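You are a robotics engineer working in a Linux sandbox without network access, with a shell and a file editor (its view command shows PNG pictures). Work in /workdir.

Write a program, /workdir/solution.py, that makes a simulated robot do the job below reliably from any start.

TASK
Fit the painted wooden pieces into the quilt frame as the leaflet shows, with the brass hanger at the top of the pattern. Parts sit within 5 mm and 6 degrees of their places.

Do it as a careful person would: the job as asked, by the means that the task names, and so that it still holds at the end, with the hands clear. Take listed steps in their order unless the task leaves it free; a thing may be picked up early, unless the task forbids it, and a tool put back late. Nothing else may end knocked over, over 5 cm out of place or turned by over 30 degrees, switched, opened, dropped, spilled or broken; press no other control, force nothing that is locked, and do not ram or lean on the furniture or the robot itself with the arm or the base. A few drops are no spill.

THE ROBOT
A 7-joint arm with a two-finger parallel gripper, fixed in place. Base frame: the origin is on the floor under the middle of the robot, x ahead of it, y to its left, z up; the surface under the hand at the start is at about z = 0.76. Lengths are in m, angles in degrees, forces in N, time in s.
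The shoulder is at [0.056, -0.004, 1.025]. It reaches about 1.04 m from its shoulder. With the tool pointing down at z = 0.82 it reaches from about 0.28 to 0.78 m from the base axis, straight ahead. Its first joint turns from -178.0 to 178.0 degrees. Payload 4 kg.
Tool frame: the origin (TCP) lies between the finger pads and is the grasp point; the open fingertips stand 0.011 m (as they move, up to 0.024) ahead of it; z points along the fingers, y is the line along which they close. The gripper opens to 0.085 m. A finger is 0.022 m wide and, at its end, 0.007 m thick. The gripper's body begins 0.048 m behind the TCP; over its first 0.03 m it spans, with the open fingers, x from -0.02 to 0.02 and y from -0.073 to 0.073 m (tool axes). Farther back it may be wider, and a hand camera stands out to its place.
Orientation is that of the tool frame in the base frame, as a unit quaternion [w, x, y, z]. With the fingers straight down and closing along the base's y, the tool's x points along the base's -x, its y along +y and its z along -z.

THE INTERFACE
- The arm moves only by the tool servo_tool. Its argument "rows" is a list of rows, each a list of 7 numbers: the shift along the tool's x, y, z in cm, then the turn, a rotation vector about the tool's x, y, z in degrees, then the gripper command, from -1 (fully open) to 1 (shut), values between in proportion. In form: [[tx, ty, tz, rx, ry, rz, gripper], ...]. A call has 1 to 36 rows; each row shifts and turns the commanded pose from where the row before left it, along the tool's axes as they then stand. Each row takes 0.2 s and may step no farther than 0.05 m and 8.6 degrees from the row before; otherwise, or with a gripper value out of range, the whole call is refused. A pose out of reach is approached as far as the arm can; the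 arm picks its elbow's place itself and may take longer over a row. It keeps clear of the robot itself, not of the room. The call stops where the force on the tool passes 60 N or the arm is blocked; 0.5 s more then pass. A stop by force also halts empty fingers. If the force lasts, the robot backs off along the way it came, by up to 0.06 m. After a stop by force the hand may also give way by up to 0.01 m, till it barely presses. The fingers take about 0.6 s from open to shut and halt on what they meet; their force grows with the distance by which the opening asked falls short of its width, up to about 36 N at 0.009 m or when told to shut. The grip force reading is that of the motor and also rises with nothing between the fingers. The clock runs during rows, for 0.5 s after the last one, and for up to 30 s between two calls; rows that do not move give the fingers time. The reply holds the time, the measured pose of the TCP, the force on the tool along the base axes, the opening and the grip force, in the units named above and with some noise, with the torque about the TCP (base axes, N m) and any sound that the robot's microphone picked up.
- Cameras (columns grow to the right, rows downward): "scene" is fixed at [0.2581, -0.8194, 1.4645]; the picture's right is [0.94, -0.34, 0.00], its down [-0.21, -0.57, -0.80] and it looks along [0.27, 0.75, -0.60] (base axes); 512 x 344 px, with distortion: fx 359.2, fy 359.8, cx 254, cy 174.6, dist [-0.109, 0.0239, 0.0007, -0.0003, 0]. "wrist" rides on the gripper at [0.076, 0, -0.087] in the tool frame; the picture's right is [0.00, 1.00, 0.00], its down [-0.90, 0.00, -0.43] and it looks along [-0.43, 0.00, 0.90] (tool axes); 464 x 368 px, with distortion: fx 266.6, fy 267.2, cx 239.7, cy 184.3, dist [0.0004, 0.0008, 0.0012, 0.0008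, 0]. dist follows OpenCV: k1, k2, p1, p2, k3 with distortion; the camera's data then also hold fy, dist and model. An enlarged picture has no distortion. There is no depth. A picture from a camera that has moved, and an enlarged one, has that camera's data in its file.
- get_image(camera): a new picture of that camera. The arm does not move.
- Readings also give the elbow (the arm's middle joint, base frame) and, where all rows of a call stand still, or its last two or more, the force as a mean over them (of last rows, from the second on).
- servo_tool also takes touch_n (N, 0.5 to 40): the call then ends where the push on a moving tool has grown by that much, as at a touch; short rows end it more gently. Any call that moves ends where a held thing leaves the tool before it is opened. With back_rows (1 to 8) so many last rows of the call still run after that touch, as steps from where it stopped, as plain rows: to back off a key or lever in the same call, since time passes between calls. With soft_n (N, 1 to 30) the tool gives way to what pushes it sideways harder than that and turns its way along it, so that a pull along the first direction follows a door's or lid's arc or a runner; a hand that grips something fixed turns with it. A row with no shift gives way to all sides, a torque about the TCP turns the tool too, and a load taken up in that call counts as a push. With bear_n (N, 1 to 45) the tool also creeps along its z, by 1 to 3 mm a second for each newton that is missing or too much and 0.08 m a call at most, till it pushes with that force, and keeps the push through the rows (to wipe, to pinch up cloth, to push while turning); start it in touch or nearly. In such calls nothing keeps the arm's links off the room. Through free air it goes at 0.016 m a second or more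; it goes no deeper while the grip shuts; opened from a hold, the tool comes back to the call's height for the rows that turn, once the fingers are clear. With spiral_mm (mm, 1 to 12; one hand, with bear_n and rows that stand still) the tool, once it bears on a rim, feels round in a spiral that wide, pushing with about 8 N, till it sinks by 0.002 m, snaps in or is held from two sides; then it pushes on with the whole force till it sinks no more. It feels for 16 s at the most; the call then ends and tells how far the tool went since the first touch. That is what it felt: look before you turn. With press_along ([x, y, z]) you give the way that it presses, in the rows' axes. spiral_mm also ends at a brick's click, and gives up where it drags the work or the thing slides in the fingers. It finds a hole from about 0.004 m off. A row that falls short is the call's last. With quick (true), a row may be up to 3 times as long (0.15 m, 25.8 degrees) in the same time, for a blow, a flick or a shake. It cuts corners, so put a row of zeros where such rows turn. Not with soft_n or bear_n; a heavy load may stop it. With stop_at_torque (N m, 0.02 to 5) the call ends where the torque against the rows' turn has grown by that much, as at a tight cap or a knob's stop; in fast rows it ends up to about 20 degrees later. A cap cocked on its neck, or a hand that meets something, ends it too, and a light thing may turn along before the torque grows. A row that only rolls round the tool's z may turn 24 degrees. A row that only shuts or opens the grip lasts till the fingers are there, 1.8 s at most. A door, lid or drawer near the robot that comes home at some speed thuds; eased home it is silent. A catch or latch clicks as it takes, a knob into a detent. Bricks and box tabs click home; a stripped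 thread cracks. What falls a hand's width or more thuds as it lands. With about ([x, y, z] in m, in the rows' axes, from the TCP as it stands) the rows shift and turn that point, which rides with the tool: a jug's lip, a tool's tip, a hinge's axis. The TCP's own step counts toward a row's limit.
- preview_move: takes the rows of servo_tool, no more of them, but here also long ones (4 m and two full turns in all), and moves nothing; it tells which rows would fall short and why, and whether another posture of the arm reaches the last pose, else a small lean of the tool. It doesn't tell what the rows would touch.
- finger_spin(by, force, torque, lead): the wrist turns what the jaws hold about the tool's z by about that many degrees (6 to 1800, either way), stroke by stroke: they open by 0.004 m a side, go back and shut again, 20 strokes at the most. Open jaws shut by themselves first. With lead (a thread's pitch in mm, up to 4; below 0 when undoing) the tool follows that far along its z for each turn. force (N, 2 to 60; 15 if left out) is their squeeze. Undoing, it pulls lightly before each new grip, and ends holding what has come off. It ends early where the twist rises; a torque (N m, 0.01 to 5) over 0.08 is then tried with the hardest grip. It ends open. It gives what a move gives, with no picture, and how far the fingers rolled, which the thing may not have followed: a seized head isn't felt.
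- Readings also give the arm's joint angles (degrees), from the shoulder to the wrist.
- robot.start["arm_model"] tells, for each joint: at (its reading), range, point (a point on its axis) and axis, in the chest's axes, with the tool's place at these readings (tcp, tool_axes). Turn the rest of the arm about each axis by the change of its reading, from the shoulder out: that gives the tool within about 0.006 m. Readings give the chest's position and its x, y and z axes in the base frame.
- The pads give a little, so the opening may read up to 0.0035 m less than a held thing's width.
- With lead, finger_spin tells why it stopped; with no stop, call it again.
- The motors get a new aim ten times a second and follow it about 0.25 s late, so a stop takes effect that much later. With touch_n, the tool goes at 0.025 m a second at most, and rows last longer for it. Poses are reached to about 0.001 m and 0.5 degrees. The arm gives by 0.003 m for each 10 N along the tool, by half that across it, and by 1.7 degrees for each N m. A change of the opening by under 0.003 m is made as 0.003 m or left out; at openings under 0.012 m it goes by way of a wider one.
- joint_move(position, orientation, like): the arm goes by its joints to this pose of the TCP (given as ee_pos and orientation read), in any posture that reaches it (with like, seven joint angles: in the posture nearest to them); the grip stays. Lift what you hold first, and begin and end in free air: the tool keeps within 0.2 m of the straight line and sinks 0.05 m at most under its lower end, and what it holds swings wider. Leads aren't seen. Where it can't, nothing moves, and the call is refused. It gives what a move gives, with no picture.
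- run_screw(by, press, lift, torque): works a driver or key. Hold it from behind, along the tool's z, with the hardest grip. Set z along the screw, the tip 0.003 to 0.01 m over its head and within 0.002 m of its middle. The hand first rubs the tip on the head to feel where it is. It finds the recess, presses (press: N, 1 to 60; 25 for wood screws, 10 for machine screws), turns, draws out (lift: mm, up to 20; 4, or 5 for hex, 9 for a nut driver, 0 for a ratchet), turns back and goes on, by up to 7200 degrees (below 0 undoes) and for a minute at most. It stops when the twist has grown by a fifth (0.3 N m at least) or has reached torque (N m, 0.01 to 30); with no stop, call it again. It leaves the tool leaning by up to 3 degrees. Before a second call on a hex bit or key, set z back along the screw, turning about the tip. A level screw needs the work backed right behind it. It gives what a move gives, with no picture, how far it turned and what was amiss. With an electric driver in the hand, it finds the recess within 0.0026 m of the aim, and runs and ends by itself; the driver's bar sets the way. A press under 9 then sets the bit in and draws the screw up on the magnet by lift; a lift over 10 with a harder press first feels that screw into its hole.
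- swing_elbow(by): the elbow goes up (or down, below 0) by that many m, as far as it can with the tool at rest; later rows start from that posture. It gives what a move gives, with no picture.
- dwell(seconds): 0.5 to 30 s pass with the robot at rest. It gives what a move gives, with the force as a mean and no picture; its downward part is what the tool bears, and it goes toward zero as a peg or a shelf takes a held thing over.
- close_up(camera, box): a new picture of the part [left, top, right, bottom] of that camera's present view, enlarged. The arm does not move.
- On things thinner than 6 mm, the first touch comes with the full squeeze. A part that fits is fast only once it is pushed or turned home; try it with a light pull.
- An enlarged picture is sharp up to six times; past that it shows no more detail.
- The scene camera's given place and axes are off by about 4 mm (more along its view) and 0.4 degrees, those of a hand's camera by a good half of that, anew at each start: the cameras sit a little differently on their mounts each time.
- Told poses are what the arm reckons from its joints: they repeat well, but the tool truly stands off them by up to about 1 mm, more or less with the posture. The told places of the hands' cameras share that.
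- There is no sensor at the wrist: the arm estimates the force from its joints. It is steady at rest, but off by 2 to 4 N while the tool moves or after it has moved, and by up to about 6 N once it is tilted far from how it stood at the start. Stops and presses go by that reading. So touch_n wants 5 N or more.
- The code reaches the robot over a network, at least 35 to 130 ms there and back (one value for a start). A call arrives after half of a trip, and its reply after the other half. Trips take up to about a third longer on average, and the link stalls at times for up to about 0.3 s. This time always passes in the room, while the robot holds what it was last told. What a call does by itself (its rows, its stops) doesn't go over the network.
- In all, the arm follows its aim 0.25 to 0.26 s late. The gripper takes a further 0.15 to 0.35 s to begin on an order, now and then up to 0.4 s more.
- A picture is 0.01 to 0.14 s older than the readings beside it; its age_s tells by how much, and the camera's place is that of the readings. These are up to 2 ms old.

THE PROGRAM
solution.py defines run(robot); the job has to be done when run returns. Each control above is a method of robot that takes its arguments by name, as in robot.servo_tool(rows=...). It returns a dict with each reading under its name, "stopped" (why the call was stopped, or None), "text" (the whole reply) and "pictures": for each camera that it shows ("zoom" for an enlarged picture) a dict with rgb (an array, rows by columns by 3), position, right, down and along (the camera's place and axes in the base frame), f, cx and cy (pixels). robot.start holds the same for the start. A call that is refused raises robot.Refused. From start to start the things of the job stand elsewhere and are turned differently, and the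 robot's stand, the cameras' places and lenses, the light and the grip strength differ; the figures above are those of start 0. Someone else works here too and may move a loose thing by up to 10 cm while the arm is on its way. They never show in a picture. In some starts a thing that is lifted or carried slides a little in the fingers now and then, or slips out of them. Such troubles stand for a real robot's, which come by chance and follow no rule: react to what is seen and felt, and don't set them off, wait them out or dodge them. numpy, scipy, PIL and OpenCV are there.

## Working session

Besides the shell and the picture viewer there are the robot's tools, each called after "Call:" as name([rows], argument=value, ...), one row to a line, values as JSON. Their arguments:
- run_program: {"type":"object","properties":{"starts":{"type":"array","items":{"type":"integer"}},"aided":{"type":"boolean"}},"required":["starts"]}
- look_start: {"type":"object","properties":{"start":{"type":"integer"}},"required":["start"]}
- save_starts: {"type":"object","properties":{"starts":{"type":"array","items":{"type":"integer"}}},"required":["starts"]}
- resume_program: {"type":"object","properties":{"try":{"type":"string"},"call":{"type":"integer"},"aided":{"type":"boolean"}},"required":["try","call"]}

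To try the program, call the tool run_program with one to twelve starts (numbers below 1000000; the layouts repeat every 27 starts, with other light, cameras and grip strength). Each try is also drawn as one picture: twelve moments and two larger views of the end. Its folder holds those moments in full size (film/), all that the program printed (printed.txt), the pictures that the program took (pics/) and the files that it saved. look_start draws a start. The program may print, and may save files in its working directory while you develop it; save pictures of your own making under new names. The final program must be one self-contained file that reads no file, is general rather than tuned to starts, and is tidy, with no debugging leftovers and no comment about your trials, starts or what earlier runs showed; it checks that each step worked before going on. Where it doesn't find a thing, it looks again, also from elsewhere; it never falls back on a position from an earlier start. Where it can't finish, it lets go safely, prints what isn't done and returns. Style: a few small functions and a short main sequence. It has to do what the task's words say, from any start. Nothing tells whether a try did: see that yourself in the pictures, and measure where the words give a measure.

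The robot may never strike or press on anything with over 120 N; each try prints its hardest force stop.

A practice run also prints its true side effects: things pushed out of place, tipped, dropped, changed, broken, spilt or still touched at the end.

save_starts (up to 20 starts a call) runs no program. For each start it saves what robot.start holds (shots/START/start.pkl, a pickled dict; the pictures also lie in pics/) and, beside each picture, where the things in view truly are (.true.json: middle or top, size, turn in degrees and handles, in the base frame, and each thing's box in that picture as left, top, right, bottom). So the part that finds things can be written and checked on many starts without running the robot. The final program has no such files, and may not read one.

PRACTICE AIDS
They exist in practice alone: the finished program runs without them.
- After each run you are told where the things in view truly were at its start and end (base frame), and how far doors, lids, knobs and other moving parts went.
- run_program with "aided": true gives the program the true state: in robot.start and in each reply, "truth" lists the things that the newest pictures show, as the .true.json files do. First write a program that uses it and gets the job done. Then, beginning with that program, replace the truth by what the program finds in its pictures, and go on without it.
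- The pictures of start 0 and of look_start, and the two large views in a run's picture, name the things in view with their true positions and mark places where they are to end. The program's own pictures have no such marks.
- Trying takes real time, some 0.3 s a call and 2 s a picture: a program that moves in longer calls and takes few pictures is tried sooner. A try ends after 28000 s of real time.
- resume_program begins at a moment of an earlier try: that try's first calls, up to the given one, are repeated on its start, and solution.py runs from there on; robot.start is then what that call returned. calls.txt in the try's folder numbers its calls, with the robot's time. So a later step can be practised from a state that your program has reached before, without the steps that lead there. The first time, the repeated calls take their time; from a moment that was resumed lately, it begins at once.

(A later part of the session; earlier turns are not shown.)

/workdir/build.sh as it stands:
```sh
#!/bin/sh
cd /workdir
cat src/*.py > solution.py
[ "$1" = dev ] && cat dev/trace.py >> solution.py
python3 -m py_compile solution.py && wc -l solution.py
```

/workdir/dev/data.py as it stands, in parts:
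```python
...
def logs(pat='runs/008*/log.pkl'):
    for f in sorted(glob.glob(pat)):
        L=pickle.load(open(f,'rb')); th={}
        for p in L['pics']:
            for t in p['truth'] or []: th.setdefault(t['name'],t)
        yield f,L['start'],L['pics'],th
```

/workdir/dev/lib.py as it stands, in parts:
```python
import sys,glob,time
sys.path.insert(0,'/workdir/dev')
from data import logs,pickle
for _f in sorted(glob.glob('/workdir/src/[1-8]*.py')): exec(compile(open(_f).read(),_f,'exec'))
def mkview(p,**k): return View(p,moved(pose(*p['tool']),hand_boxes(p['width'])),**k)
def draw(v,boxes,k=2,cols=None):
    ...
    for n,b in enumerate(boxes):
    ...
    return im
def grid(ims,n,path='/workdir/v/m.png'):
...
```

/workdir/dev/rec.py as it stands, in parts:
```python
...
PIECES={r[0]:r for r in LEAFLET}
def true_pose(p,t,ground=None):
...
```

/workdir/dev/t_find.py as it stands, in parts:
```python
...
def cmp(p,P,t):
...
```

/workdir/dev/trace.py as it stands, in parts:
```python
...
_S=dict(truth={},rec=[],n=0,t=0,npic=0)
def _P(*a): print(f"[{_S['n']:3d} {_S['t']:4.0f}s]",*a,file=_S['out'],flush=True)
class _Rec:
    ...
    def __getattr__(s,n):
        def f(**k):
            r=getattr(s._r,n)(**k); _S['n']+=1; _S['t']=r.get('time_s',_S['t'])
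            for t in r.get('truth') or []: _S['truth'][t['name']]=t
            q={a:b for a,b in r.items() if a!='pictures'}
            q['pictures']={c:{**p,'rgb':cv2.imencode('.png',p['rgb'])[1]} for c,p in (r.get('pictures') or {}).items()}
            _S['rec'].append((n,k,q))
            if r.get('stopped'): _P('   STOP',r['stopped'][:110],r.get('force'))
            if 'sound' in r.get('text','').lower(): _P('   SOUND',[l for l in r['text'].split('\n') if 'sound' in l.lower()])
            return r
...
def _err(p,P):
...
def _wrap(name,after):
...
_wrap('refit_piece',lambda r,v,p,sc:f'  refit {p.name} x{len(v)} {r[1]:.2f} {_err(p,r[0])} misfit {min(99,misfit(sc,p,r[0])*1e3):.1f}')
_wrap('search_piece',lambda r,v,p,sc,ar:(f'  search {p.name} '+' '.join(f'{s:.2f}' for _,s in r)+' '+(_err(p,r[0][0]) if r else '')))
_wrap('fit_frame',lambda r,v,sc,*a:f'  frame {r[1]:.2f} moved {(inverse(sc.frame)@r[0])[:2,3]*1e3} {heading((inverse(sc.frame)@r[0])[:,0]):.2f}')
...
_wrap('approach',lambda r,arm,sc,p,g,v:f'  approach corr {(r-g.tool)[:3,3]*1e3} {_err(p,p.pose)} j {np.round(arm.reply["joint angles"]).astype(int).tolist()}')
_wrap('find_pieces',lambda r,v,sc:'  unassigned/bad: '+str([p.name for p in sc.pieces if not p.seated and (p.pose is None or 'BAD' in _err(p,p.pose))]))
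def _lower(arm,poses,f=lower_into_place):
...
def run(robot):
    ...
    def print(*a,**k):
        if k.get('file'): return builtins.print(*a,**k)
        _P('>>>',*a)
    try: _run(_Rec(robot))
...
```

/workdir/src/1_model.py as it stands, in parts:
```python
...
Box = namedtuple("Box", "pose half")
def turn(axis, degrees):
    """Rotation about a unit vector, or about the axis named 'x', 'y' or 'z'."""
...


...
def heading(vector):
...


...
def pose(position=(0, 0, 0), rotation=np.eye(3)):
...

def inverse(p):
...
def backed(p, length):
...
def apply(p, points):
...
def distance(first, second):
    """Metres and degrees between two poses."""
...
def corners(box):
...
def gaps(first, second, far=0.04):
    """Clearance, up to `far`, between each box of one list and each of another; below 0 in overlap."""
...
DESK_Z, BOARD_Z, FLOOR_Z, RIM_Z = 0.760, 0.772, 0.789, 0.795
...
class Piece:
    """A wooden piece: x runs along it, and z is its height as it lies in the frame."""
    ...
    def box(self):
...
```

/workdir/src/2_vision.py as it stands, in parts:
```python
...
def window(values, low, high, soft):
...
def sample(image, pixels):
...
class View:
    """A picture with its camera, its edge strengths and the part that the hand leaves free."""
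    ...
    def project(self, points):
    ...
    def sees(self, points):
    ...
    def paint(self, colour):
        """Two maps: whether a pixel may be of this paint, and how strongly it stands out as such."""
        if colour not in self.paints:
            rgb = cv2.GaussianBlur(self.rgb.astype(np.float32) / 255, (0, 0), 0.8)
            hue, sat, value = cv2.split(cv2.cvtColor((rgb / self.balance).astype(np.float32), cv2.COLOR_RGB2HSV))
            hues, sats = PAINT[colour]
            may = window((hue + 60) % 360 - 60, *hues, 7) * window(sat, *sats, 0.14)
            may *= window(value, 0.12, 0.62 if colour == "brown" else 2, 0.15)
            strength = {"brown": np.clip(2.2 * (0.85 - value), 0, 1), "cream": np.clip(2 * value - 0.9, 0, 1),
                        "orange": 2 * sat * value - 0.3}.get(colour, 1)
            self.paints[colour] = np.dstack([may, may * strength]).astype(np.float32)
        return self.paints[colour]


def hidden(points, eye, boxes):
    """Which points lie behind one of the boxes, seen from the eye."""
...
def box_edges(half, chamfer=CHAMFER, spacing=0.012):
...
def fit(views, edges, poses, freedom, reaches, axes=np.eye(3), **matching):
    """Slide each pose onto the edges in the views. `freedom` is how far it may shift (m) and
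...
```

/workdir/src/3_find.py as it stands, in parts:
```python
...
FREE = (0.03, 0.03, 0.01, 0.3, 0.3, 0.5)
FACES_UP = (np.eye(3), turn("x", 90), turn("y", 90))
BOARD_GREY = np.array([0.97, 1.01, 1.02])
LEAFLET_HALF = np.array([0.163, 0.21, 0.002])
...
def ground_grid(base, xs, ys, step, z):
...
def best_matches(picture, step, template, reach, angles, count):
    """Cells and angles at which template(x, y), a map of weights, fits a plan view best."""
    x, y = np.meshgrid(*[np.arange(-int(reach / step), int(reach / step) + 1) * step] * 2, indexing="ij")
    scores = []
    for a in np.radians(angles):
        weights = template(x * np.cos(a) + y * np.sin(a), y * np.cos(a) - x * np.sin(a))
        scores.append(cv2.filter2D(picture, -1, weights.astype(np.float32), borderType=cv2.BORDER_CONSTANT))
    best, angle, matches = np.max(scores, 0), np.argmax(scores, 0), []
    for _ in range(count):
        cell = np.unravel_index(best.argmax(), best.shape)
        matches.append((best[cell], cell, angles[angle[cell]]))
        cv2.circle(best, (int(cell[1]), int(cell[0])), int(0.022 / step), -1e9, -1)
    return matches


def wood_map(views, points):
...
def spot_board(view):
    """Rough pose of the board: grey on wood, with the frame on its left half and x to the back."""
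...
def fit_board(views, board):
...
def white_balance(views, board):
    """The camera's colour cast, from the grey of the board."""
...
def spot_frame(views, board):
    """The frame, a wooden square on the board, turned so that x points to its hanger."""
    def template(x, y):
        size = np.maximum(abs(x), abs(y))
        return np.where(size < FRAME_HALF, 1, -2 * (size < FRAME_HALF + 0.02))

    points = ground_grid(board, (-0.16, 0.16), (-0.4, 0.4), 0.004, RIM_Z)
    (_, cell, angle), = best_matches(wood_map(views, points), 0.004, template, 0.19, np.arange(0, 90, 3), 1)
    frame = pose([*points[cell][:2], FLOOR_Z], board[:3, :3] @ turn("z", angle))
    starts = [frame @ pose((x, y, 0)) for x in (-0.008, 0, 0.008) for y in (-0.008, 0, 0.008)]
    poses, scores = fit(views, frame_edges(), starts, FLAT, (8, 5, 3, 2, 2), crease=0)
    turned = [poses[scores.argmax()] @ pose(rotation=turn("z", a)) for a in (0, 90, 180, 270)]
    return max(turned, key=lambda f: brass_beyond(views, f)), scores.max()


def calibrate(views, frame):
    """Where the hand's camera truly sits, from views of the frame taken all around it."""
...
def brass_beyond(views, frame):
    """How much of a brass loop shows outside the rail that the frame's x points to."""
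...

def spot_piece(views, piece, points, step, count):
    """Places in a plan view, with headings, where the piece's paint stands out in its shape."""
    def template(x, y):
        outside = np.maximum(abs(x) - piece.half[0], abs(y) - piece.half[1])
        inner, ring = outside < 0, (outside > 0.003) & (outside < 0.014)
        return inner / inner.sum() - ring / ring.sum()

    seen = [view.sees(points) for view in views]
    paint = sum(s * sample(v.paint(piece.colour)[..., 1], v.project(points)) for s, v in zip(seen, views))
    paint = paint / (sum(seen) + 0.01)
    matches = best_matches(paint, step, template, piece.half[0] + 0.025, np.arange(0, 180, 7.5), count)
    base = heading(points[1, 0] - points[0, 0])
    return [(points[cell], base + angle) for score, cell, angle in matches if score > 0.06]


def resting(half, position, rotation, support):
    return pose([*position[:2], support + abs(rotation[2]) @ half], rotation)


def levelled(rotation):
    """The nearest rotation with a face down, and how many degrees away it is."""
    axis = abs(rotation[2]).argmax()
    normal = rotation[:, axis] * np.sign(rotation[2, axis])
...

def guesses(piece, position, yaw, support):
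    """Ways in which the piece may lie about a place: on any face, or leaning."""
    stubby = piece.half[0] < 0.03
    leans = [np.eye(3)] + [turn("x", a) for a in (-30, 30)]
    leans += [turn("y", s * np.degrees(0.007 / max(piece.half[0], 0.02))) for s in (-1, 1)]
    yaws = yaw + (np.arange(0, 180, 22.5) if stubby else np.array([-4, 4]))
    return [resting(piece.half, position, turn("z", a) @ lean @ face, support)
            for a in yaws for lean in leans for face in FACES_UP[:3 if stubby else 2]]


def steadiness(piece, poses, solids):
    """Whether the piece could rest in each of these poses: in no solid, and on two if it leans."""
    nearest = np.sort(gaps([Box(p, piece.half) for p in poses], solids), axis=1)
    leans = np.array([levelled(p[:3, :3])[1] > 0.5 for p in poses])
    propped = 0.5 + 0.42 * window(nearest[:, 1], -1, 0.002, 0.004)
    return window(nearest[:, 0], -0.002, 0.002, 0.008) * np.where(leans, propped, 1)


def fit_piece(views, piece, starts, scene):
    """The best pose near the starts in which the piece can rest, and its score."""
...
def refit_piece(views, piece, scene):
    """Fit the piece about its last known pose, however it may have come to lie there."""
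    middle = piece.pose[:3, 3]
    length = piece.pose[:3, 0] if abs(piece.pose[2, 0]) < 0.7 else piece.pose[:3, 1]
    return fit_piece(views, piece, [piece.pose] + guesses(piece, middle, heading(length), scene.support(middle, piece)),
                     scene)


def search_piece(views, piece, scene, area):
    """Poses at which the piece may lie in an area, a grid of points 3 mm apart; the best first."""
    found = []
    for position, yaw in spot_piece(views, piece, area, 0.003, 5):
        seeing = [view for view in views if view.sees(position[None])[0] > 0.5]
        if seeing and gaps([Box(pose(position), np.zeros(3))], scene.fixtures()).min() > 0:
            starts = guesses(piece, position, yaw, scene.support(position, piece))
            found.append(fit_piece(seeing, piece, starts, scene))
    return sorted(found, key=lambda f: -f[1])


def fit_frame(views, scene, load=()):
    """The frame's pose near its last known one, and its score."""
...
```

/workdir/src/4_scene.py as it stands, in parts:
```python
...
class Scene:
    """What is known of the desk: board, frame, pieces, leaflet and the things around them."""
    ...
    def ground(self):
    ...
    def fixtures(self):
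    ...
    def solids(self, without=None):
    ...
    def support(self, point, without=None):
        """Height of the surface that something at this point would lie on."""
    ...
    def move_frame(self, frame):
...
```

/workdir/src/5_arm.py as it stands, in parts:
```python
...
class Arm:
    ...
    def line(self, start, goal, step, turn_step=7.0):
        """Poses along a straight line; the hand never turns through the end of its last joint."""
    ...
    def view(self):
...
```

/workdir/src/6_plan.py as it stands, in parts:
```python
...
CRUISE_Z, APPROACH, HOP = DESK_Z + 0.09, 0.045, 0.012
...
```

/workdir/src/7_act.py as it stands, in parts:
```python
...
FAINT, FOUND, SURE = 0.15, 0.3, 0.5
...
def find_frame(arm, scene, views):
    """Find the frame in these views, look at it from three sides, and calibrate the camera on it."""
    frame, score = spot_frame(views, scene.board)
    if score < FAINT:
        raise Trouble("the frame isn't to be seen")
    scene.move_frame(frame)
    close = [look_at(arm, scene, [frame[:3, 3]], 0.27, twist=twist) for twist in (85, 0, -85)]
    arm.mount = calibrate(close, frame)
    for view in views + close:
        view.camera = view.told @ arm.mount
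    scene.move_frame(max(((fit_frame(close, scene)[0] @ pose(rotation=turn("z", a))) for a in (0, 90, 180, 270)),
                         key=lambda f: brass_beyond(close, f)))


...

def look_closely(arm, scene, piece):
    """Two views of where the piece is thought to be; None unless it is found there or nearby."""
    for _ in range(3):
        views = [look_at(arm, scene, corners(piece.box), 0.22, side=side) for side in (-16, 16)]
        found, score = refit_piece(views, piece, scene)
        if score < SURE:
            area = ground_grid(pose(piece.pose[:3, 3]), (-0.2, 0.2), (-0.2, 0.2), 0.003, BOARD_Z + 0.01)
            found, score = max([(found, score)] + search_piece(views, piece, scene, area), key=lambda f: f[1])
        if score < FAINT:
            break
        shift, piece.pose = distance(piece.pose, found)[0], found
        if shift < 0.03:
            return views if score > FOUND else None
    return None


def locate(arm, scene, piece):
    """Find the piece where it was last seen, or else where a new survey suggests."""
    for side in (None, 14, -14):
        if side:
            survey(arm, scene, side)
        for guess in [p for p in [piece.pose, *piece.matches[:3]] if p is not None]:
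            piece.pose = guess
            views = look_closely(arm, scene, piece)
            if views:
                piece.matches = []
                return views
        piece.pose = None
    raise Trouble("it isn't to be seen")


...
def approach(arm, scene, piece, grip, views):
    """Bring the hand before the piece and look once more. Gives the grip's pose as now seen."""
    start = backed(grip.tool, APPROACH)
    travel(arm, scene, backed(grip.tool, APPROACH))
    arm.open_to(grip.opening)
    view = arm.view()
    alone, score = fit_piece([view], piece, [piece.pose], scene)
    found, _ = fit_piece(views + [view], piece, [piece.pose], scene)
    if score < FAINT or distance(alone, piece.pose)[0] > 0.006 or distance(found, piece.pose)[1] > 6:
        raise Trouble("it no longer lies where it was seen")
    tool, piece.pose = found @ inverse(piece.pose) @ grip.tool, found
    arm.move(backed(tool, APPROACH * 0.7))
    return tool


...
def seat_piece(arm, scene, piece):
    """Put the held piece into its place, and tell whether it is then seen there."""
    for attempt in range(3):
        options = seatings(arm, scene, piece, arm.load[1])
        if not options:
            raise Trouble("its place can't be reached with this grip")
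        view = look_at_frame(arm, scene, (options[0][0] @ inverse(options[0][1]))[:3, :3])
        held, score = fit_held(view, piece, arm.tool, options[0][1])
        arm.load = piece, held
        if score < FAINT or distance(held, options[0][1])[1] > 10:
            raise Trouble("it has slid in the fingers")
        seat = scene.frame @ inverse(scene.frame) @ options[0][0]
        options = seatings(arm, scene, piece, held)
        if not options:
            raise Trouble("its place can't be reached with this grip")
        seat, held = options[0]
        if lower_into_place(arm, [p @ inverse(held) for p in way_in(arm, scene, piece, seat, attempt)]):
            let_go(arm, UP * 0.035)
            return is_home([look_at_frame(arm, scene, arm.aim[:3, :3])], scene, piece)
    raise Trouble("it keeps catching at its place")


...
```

```bash
cd /workdir && cat > /tmp/a.py <<'E'
import sys; sys.path.insert(0,'/workdir/dev')
from rec import *
ims=[]
D={f[18:-8]:(s,L,th) for f,s,L,th in logs('/workdir/runs/008*/log.pkl')}
for k,n in [('start15','long brown strip'),('start15','long cream strip'),('start15','short orange strip'),('start20','short teal strip'),('start26','long cream strip'),('start26','short orange strip'),('start8','short cream strip'),('start10','long cream strip')]:
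    s,L,th=D[k]; V=[mkview(p) for p in L if p['tag']=='survey']; c=np.array(th[n]['centre']); p=Piece(*PIECES[n]); T=true_pose(p,th[n])
    v=max(V,key=lambda v:v.sees(corners(Box(T,p.half))).mean()-1e-4*np.linalg.norm(v.project(c)-[232,150]))
    u=v.project(c); r=90; kk=2.4; M=np.array([[kk,0,216-kk*u[0]],[0,kk,216-kk*u[1]]]); ims.append(cv2.warpAffine(v.rgb[...,::-1],M,(432,432),flags=cv2.INTER_CUBIC)); print(k,n,th[n]['foot_top_z'],[round(float(v.sees(corners(Box(T,p.half))).mean()),1) for v in V])
grid(ims,4)
E
python3 /tmp/a.py
```

```text
start15 long brown strip [0.772, 0.786] [0.0, 0.0, 0.0, 0.2, 0.5, 0.5]
start15 long cream strip [0.759, 0.792] [0.0, 0.0, 0.0, 0.0, 0.5, 0.5]
start15 short orange strip [0.76, 0.798] [1.0, 1.0, 0.0, 0.0, 0.0, 0.0]
start20 short teal strip [0.76, 0.791] [0.0, 0.0, 0.0, 0.0, 0.0, 0.0]
start26 long cream strip [0.759, 0.797] [1.0, 1.0, 0.5, 0.0, 0.0, 0.0]
start26 short orange strip [0.76, 0.795] [0.0, 0.0, 0.0, 0.0, 1.0, 1.0]
start8 short cream strip [0.759, 0.786] [0.0, 0.0, 0.0, 1.0, 1.0, 0.8]
start10 long cream strip [0.759, 0.792] [1.0, 1.0, 0.2, 0.0, 0.0, 0.0]
```

View /workdir/v/m.png

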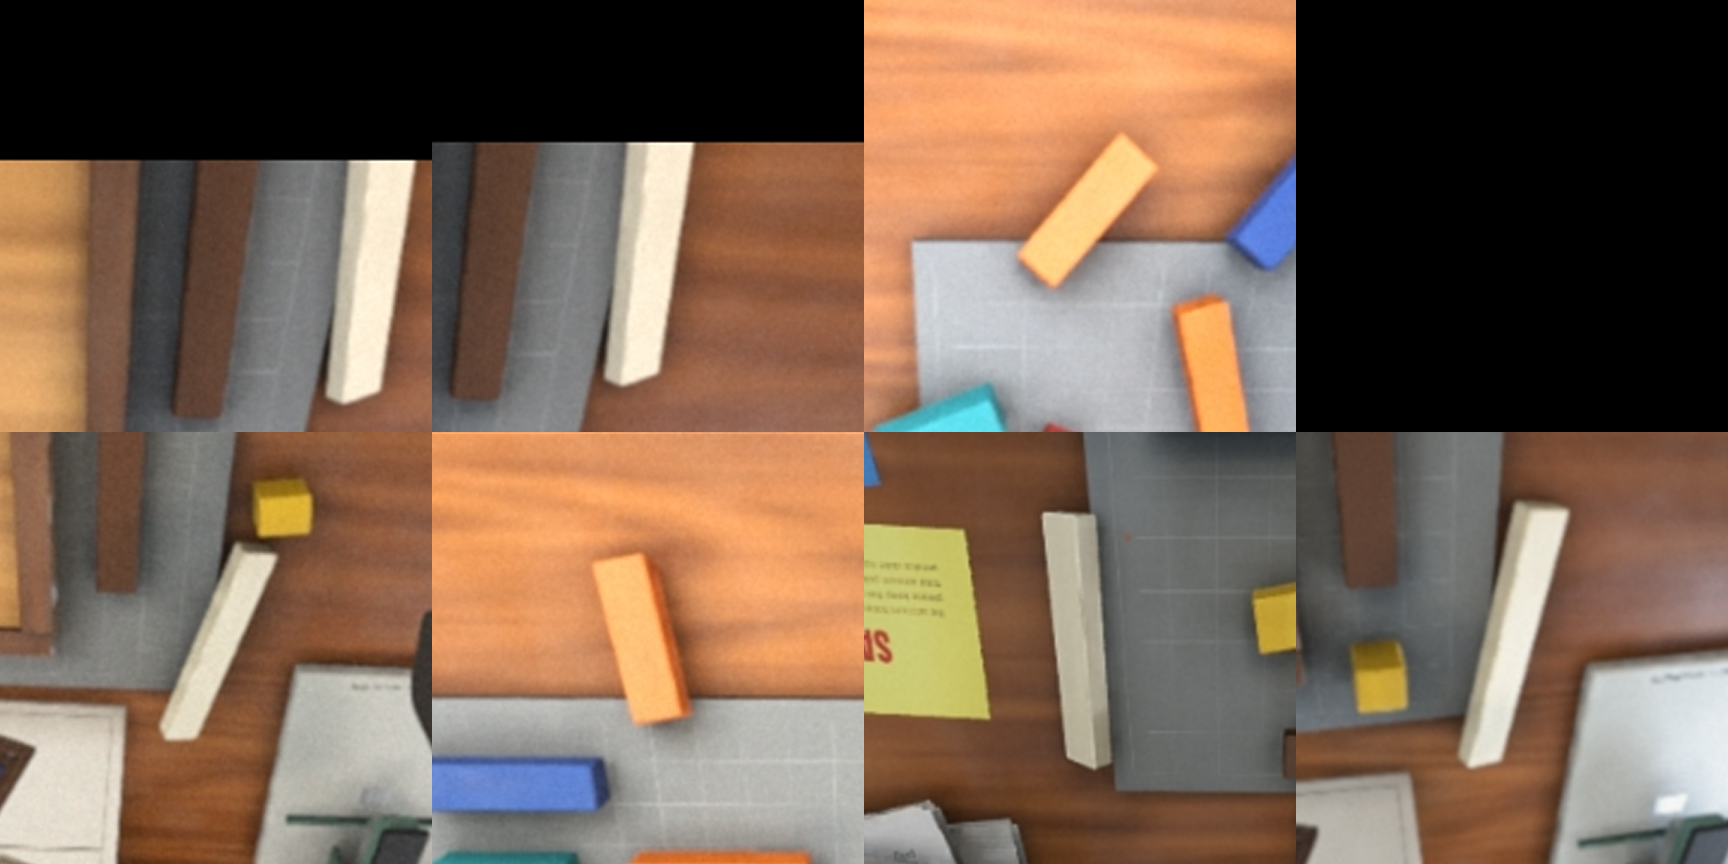

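```bash
cd /workdir && python3 - <<'E'
p='src/3_find.py'; s=open(p).read()
old=s[s.index('def spot_piece('):s.index('def resting(')]
new='''def spot_piece(views, piece, points, step, count):
    """Places in a plan view, with headings, where the piece's paint or its outline stands out."""
    def band(x, y, near, far):
        outside = np.maximum(abs(x) - piece.half[0], abs(y) - piece.half[1])
        inside = (outside > near) & (outside < far)
        return inside / inside.sum()

    seen, pixels = [view.sees(points) for view in views], [view.project(points) for view in views]
    plan = sum(s[..., None] * sample(view.paint(piece.colour), p) for s, p, view in zip(seen, pixels, views))
    _, paint, outline = np.moveaxis(plan / (sum(seen)[..., None] + 0.01), -1, 0).copy()
    reach, angles = piece.half[0] + 0.025, np.arange(0, 180, 7.5)
    matches = best_matches(paint, step, lambda x, y: band(x, y, -1, 0) - band(x, y, 0.003, 0.014), reach, angles, count)
    matches += best_matches(outline, step, lambda x, y: band(x, y, -0.004, 0.004) - band(x, y, 0.008, 0.016) / 2
                            - band(x, y, -1, -0.007) / 2, reach, angles, count)
    spots = []
    for score, cell, angle in matches:
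        if score > 0.06 and all(np.linalg.norm(points[cell] - other) > 0.008 for other, _ in spots):
            spots.append((points[cell], heading(points[1, 0] - points[0, 0]) + angle))
    return spots


'''
s=s.replace(old,new)
s=s.replace("    for position, yaw in spot_piece(views, piece, area, 0.003, 5):","    for position, yaw in spot_piece(views, piece, area, 0.003, 4):")
open(p,'w').write(s)
p='src/2_vision.py'; s=open(p).read()
s=s.replace('''"""Two maps: whether a pixel may be of this paint, and how strongly it stands out as such."""''','''"""Three maps: whether a pixel may be of this paint, how strongly so, and edges along such pixels."""''')
s=s.replace('''            self.paints[colour] = np.dstack([may, may * strength]).astype(np.float32)''','''            edge = cv2.dilate(self.tensor[..., 0] + self.tensor[..., 2], np.ones((3, 3)))
            outline = edge / (edge + 9) * cv2.dilate(may, np.ones((5, 5)))
            self.paints[colour] = np.dstack([may, may * strength, outline]).astype(np.float32)''')
open(p,'w').write(s)
E
cat > /tmp/a.py <<'E'
import sys; sys.path.insert(0,'/workdir/dev')
from t_find import *
ims=[]
D={f[18:-8]:(s,L,th) for f,s,L,th in logs('/workdir/runs/008*/log.pkl')}
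for k,n in [('start15','short orange strip'),('start26','long cream strip'),('start26','short orange strip'),('start8','short cream strip'),('start10','long cream strip')]:
    s,L,th=D[k]; V=[mkview(p) for p in L if p['tag']=='survey']; F=[mkview(p) for p in L if p['tag']=='frame']
    board=fit_board(V,spot_board(View(s['pictures']['scene']))); bal=white_balance(V,board)
    for v in V+F: v.balance=bal
    sc=Scene(board); sc.frame,fs=spot_frame(V,board); mount=calibrate(F,sc.frame)
    for v in V+F: v.camera=v.told@mount
    sc.board=fit_board(V,board); p=Piece(*PIECES[n]); c=np.array(th[n]['centre'])
    area = ground_grid(sc.board, (-0.33, 0.28), (-0.58, 0.58), 0.003, BOARD_Z + 0.01)
    print(k,n,[int(np.linalg.norm((q-c)[:2])*1e3) for q,_ in spot_piece(V,p,area,.003,4)],(sc.board[:2,3]-th['grey project board']['centre'][:2])*1e3)
    r=search_piece(V,p,sc,area); print('  ',[round(float(x),2) for _,x in r],cmp(p,r[0][0],th[n]))
    T=true_pose(p,th[n],sc.ground()); Q,x=fit(V,box_edges(p.half),[T],FREE,(4,3,2,2,2),colour=p.colour); print('  from truth',x,cmp(p,Q[0],th[n]),steadiness(p,[Q[0],T],sc.solids()),np.sort(gaps([Box(Q[0],p.half)],sc.solids()))[0,:2]*1e3)
    v=max(V,key=lambda v:v.sees(corners(Box(T,p.half))).mean()-1e-4*np.linalg.norm(v.project(c)-[232,150]))
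E
python3 /tmp/a.py
```

```text
start15 short orange strip [139, 112, 159, 94, 2, 507] [-2.34  0.58]
   [0.39, 0.35, 0.34, 0.21, 0.15, 0.1] ('d[-1.5  1.3 -1.7] yaw0 tilt 14/14', np.False_)
  from truth [0.44] ('d[-1.5  1.4 -1.6] yaw0 tilt 14/14', np.False_) [0.87 0.88] [-2.45 -2.12]
start26 long cream strip [3, 18, 659, 639, 18] [-0.63 -0.5 ]
   [0.38, 0.35, 0.34, 0.26, 0.23] ('d[-544.6 -330.4    1. ] yaw-75 tilt 0/21', np.True_)
  from truth [0.62] ('d[-1.4 -0.1  3.1] yaw0 tilt 18/21', np.True_) [0.79 0.33] [1.74 3.2 ]
start26 short orange strip [138, 132, 149, 128, 3, 325] [-0.63 -0.5 ]
   [0.64, 0.35, 0.35, 0.34, 0.33, 0.08] ('d[0.1 0.1 0.5] yaw-0 tilt 10/10', np.False_)
  from truth [0.69] ('d[0.1 0.1 0.5] yaw-0 tilt 10/10', np.False_) [0.92 0.92] [-0.18  0.34]
start8 short cream strip [968, 768, 768, 971, 768, 770] [-0.64 -0.43]
   [0.43, 0.43, 0.39, 0.29, 0.17, 0.15] ('d[ 42.  767.1   6. ] yaw1 tilt 0/38', np.True_)
  from truth [0.81] ('d[-1.3  0.2  2.2] yaw-0 tilt 37/38', np.False_) [0.92 0.92] [1.55 1.74]
start10 long cream strip [2, 667, 645, 19, 23] [-0.64 -0.33]
   [0.49, 0.48, 0.47, 0.39, 0.32] ('d[-1.1 -0.8 -0.5] yaw1 tilt 16/21', np.True_)
  from truth [0.48] ('d[-1.9 -1.2  1. ] yaw1 tilt 17/21', np.False_) [0.92 0.57] [0.01 1.71]
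```

```bash
cd /workdir && python3 - <<'E'
p='src/3_find.py'; s=open(p).read()
s=s.replace('''        matches.append((best[cell], cell, angles[angle[cell]]))
        cv2.circle(best, (int(cell[1]), int(cell[0])), int(0.022 / step), -1e9, -1)
''','''        matches.append((best[cell], cell, angles[angle[cell]]))
        way = turn("z", matches[-1][2])[1::-1, 0] * reach / step / 2
        ends = (tuple(map(int, cell[::-1] + t * way)) for t in (-1, 1))
        cv2.line(best, *ends, -1e9, int(0.03 / step))
''')
s=s.replace('''def spot_piece(views, piece, points, step, count):''','''def spot_piece(views, piece, points, fixtures, step=0.003, count=4):''')
s=s.replace('''    seen, pixels = [view.sees(points) for view in views], [view.project(points) for view in views]
    plan = sum(s[..., None] * sample(view.paint(piece.colour), p) for s, p, view in zip(seen, pixels, views))
''','''    seen = [view.sees(points) for view in views]
    plan = sum(s[..., None] * sample(view.paint(piece.colour), view.project(points)) for s, view in zip(seen, views))
    plan[hidden(points, points[0, 0] * 0, [])] = 0
''')
s=s.replace('''    plan[hidden(points, points[0, 0] * 0, [])] = 0
''','''    for box in fixtures:
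        plan[(abs(apply(inverse(box.pose), points)) < box.half).all(-1)] = 0
''')
s=s.replace("spot_piece(views, piece, area, 0.003, 4)","spot_piece(views, piece, area, scene.fixtures())")
old=s[s.index('def guesses('):s.index('def steadiness(')]
new='''def guesses(piece, position, yaw, support, thorough=False):
    """Ways in which the piece may lie about a place: on any face, or leaning."""
    stubby, pitch = piece.half[0] < 0.03, np.degrees(0.007 / max(piece.half[0], 0.02))
    leans = [(0, 0), (0, -30), (0, 30), (-pitch, 0), (pitch, 0)]
    if thorough:
        leans = list(itertools.product((0, -pitch, pitch), (0, -15, 15, -33, 33)))
    yaws = yaw + (np.arange(0, 180, 22.5) if stubby else np.array([-3, 3]))
    return [resting(piece.half, position, turn("z", a) @ turn("y", b) @ turn("x", c) @ face,
                    max(support - 0.006 * bool(b or c), DESK_Z))
            for a in yaws for b, c in leans for face in FACES_UP[:3 if stubby else 2]]


'''
s=s.replace(old,new)
s=s.replace('''    return fit_piece(views, piece, [piece.pose] + guesses(piece, middle, heading(length), scene.support(middle, piece)),
                     scene)''','''    starts = guesses(piece, middle, heading(length), scene.support(middle, piece), thorough=True)
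    return fit_piece(views, piece, [piece.pose] + starts, scene)''')
open(p,'w').write(s)
E
sed -i 's/spot_piece(V,p,area,.003,4)/spot_piece(V,p,area,sc.fixtures())/' /tmp/a.py; python3 /tmp/a.py; python3 dev/t_find.py
```

```text
start15 short orange strip [139, 94, 399, 428, 112, 2, 507, 638] [-2.34  0.58]
   [0.39, 0.35, 0.34, 0.2, 0.13, 0.11, 0.11, 0.06] ('d[-1.5  1.4 -1.6] yaw-0 tilt 14/14', np.False_)
  from truth [0.44] ('d[-1.5  1.4 -1.6] yaw0 tilt 14/14', np.False_) [0.87 0.88] [-2.45 -2.12]
start26 long cream strip [3, 659, 217, 278, 641, 116, 732] [-0.63 -0.5 ]
   [0.38, 0.36, 0.35, 0.23, 0.21, 0.0, 0.0] ('d[-544.6 -330.4    1. ] yaw-75 tilt 0/21', np.True_)
  from truth [0.62] ('d[-1.4 -0.1  3.1] yaw0 tilt 18/21', np.True_) [0.79 0.33] [1.74 3.2 ]
start26 short orange strip [138, 128, 337, 356, 3, 135, 325, 414] [-0.63 -0.5 ]
   [0.65, 0.35, 0.34, 0.33, 0.1, 0.08, 0.07, 0.02] ('d[-0.2 -0.2  0.6] yaw-0 tilt 10/10', np.False_)
  from truth [0.69] ('d[0.1 0.1 0.5] yaw-0 tilt 10/10', np.False_) [0.92 0.92] [-0.18  0.34]
start8 short cream strip [968, 768, 970, 4, 767, 771, 741] [-0.64 -0.43]
   [0.75, 0.43, 0.39, 0.35, 0.17, 0.14, 0.0] ('d[-1.3  0.2  2.3] yaw-0 tilt 37/38', np.False_)
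  from truth [0.81] ('d[-1.3  0.2  2.2] yaw-0 tilt 37/38', np.False_) [0.92 0.92] [1.55 1.74]
start10 long cream strip [2, 667, 215, 192, 645, 639, 110] [-0.64 -0.33]
   [0.48, 0.39, 0.32, 0.13, 0.11, 0.0, 0.0] ('d[-1.2 -0.8 -0.5] yaw1 tilt 16/21', np.True_)
  from truth [0.48] ('d[-1.9 -1.2  1. ] yaw1 tilt 17/21', np.False_) [0.92 0.57] [0.01 1.71]
start1 bal [0.97 1.   1.02] 10.7
   scores [0.75 0.72 0.76 0.81 0.69 0.55 0.81 0.68 0.78 0.65 0.77 0.8  0.79]
start10 bal [0.99 1.01 1.  ] 10.5
   survey long cream strip 0.44 d[-1.2 -0.8 -0.5] yaw1 tilt 16/21
   scores [0.49 0.58 0.44 0.66 0.45 0.6  0.6  0.51 0.55 0.7  0.54 0.64 0.63]
   close long cream strip 0.49 d[-1.8 -0.1  0.4] yaw0 tilt 19/21 
start11 bal [0.98 1.03 0.99] 10.8
   scores [0.73 0.53 0.85 0.81 0.63 0.54 0.79 0.73 0.5  0.74 0.57 0.83 0.79]
start15 bal [0.98 1.   1.02] 11.8
   survey long brown strip 0.32 d[ 207.2 -522.3   -0. ] yaw89 tilt 0/0
   survey short brown strip 0.67 d[-196.8  511.8   -0. ] yaw90 tilt 0/0
   survey long cream strip 0.35 d[ 103.4 -599.5    3. ] yaw74 tilt 0/22
   survey short cream strip 0.7 d[-93.5 591.6  -1.8] yaw-74 tilt 17/0
   survey short teal strip 0 NONE
   scores [0.32 0.67 0.35 0.7  0.5  0.51 0.7  0.39 0.45 0.   0.63 0.46 0.59]
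   close long cream strip 0.0 d[ 103.4 -599.5    3. ] yaw74 tilt 0/22 BAD
   close short blue strip 0.49 d[-1.1  0.3 -1.5] yaw-0 tilt 9/8 
   close short orange strip 0.19 d[ 1.   1.2 -2.4] yaw-0 tilt 14/14 
start20 bal [0.95 1.01 1.04] 12.3
   survey long brown strip 0.2 d[ 215.1 -193.7   -4.2] yaw-89 tilt 33/0
   survey short brown strip 0.71 d[-190.9  513.     0. ] yaw-89 tilt 0/0
   survey short teal strip 0 NONE
   scores [0.2  0.71 0.73 0.8  0.62 0.54 0.75 0.77 0.74 0.   0.85 0.53 0.76]
start23 bal [0.94 1.01 1.05] 11.9
   survey short teal strip 0 NONE
   scores [0.59 0.66 0.7  0.73 0.76 0.8  0.76 0.55 0.63 0.   0.74 0.61 0.71]
start26 bal [1.01 1.01 0.98] 11.1
   survey long cream strip 0.51 d[-2.1  0.3  3.1] yaw0 tilt 10/21
   scores [0.58 0.67 0.51 0.67 0.73 0.74 0.72 0.65 0.72 0.71 0.64 0.56 0.58]
start3 bal [1.   1.02 0.99] 11.5
   scores [0.5  0.71 0.8  0.75 0.79 0.74 0.68 0.71 0.5  0.55 0.83 0.5  0.73]
   close short yellow strip 0.47 d[ 0.8  1.3 -0.1] yaw-36 tilt 90/90 
start8 bal [0.99 1.01 1.  ] 11.4
   scores [0.6  0.73 0.74 0.75 0.82 0.78 0.82 0.55 0.71 0.76 0.85 0.84 0.67]
```

```bash
cd /workdir && python3 - <<'E'
p='src/2_vision.py'; s=open(p).read()
s=s.replace('''            may = window((hue + 60) % 360 - 60, *hues, 7) * window(sat, *sats, 0.14)
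''','''            glare = window(rgb.max(2), 0.99, 1, 0.05)
            may = window((hue + 60) % 360 - 60, hues[0], hues[1] + 6 * glare, 7)
            may *= window(sat, sats[0] - 0.12 * glare, sats[1], 0.14)
''')
open(p,'w').write(s)
p='src/7_act.py'; s=open(p).read()
s=s.replace('''        shift, piece.pose = distance(piece.pose, found)[0], found
        if shift < 0.03:
            return views if score > FOUND else None
    return None
''','''        shift, piece.pose = distance(piece.pose, found)[0], found
        if shift < 0.03:
            return views if score > FOUND and not is_its_twin(views, scene, piece, score) else None
    return None
''')
s=s.replace('''def look_closely(''','''def is_its_twin(views, scene, piece, score):
    """Whether the other piece of this paint fits there better. If so, they swap places."""
    for twin in (p for p in scene.pieces if p.colour == piece.colour and p is not piece and not p.seated):
        before, twin.pose, piece.pose = twin.pose, piece.pose, None
        found, twin_score = refit_piece(views, twin, scene)
        if twin_score > score:
            twin.pose = found
            piece.matches += [] if before is None else [before]
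            return True
        twin.pose, piece.pose = before, twin.pose
    return False


def look_closely(''')
s=s.replace('''        for guess in [p for p in [piece.pose, *piece.matches[:3]] if p is not None]:
            piece.pose = guess
            views = look_closely(arm, scene, piece)
''','''        piece.matches = ([] if piece.pose is None else [piece.pose]) + piece.matches[:2]
        for _ in range(min(len(piece.matches) + 1, 4)):
            piece.pose = piece.matches.pop(0) if piece.matches else None
            views = piece.pose is not None and look_closely(arm, scene, piece)
''')
s=s.replace('''    start = backed(grip.tool, APPROACH)
''','')
s=s.replace('''        seat = scene.frame @ inverse(scene.frame) @ options[0][0]
''','')
s=s.replace('''    scene.move_frame(max(((fit_frame(close, scene)[0] @ pose(rotation=turn("z", a))) for a in (0, 90, 180, 270)),
                         key=lambda f: brass_beyond(close, f)))
''','''    scene.move_frame(facing_hanger(close, fit_frame(close, scene)[0]))
''')
open(p,'w').write(s)
p='src/3_find.py'; s=open(p).read()
s=s.replace('''    turned = [poses[scores.argmax()] @ pose(rotation=turn("z", a)) for a in (0, 90, 180, 270)]
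    return max(turned, key=lambda f: brass_beyond(views, f)), scores.max()
''','''    return facing_hanger(views, poses[scores.argmax()]), scores.max()
''')
s=s.replace('''def spot_piece(''','''def facing_hanger(views, frame):
    turned = [frame @ pose(rotation=turn("z", a)) for a in (0, 90, 180, 270)]
    return max(turned, key=lambda f: brass_beyond(views, f))


def spot_piece(''')
s=s.replace("BOARD_GREY = np.array([0.97, 1.01, 1.02])","BOARD_GREY = np.array([0.98, 1.01, 1.01])")
open(p,'w').write(s)
p='dev/trace.py'; s=open(p).read()
s=s.replace("""            r=getattr(s._r,n)(**k);""","""            if _S['n']>1100 or _S['bad']>7: raise RuntimeError('dev abort')
            r=getattr(s._r,n)(**k);""")
s=s.replace("npic=0)","bad=0)")
s=s.replace("        _P('>>>',*a)","        _P('>>>',*a); _S['bad']+=1")
s=s.replace("_wrap('search_piece',lambda r,v,p,sc,ar:(f'  search {p.name} '+' '.join(f'{s:.2f}' for _,s in r)+' '+(_err(p,r[0][0]) if r else '')))",
"_wrap('search_piece',lambda r,v,p,sc,ar:(len(v)<5 or not r or r[0][1]<.45 or 'BAD' in _err(p,r[0][0])) and (f'  search {p.name} '+' '.join(f'{s:.2f}' for _,s in r[:3])+' '+(_err(p,r[0][0]) if r else '')))")
s=s.replace("_wrap('find_pieces',","def _sv(*a):\n    _S['bad']+=1\n_wrap('survey',_sv)\n_wrap('find_pieces',")
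open(p,'w').write(s)
E
./build.sh dev
```

```text
1457 solution.py
```

Call:
run_program(starts=[0], aided=true)

```text
start 0: the program ran to its end; ended at 469 s after 283 calls; force stops 0; side effects: none; picture: runs/014_start0/film.png
truly, at the start (base frame, m): red center block middle [0.694, -0.437, 0.773], turned -9.0 degrees; short yellow strip middle [0.734, 0.306, 0.787], turned -5.0 degrees; long yellow strip middle [0.557, -0.154, 0.787], turned 143.0 degrees; short teal strip middle [0.444, 0.404, 0.775], turned -76.0 degrees; long teal strip middle [0.643, -0.328, 0.787], turned -90.0 degrees; short orange strip middle [0.48, -0.168, 0.782], turned -95.0 degrees; long orange strip middle [0.454, -0.375, 0.782], turned -131.0 degrees; short blue strip middle [0.398, -0.245, 0.773], turned 83.0 degrees; long blue strip middle [0.652, -0.207, 0.782], turned -95.0 degrees; short cream strip middle [0.589, -0.259, 0.779], turned -95.0 degrees; long cream strip middle [0.674, 0.362, 0.779], turned -5.0 degrees; short brown strip middle [0.705, -0.222, 0.779], turned -95.0 degrees; long brown strip middle [0.594, 0.318, 0.779], turned -5.0 degrees; grey project board middle [0.601, -0.004, 0.766], turned -95.0 degrees; quilt frame middle [0.624, 0.165, 0.783], turned -95.0 degrees
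truly, at the end (base frame, m): red center block middle [0.694, -0.437, 0.773], turned -9.0 degrees; short yellow strip middle [0.734, 0.306, 0.787], turned -5.0 degrees; long yellow strip middle [0.557, -0.154, 0.787], turned 143.0 degrees; short teal strip middle [0.444, 0.404, 0.775], turned -76.0 degrees; long teal strip middle [0.643, -0.328, 0.787], turned -90.0 degrees; short orange strip middle [0.48, -0.168, 0.782], turned -95.0 degrees; long orange strip middle [0.454, -0.375, 0.782], turned -131.0 degrees; short blue strip middle [0.398, -0.245, 0.773], turned 83.0 degrees; long blue strip middle [0.652, -0.207, 0.782], turned -95.0 degrees; short cream strip middle [0.589, -0.259, 0.779], turned -95.0 degrees; long cream strip middle [0.673, 0.362, 0.779], turned -5.0 degrees; short brown strip middle [0.705, -0.222, 0.779], turned -95.0 degrees; long brown strip middle [0.614, 0.244, 0.796], turned -5.0 degrees; quilt frame middle [0.624, 0.165, 0.783], turned -95.0 degrees; grey project board middle [0.601, -0.004, 0.766], turned -95.0 degrees; leaflet middle [0.892, 0.112, 0.893], turned -92.0 degrees
truly, parts that move: coin tube rack slides from 0 (shut) to 40 (open) mm: -0 at the start, -0 to -0 on the way, -0 at the end; stapler arm turns from 0 (shut) to 12 (open) degrees: -0 at the start, -0 to -0 on the way, -0 at the end; coin sorter crank turns from 0 (shut) to 360 (open) degrees: -0 at the start, -0 to -0 on the way, -0 at the end
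```

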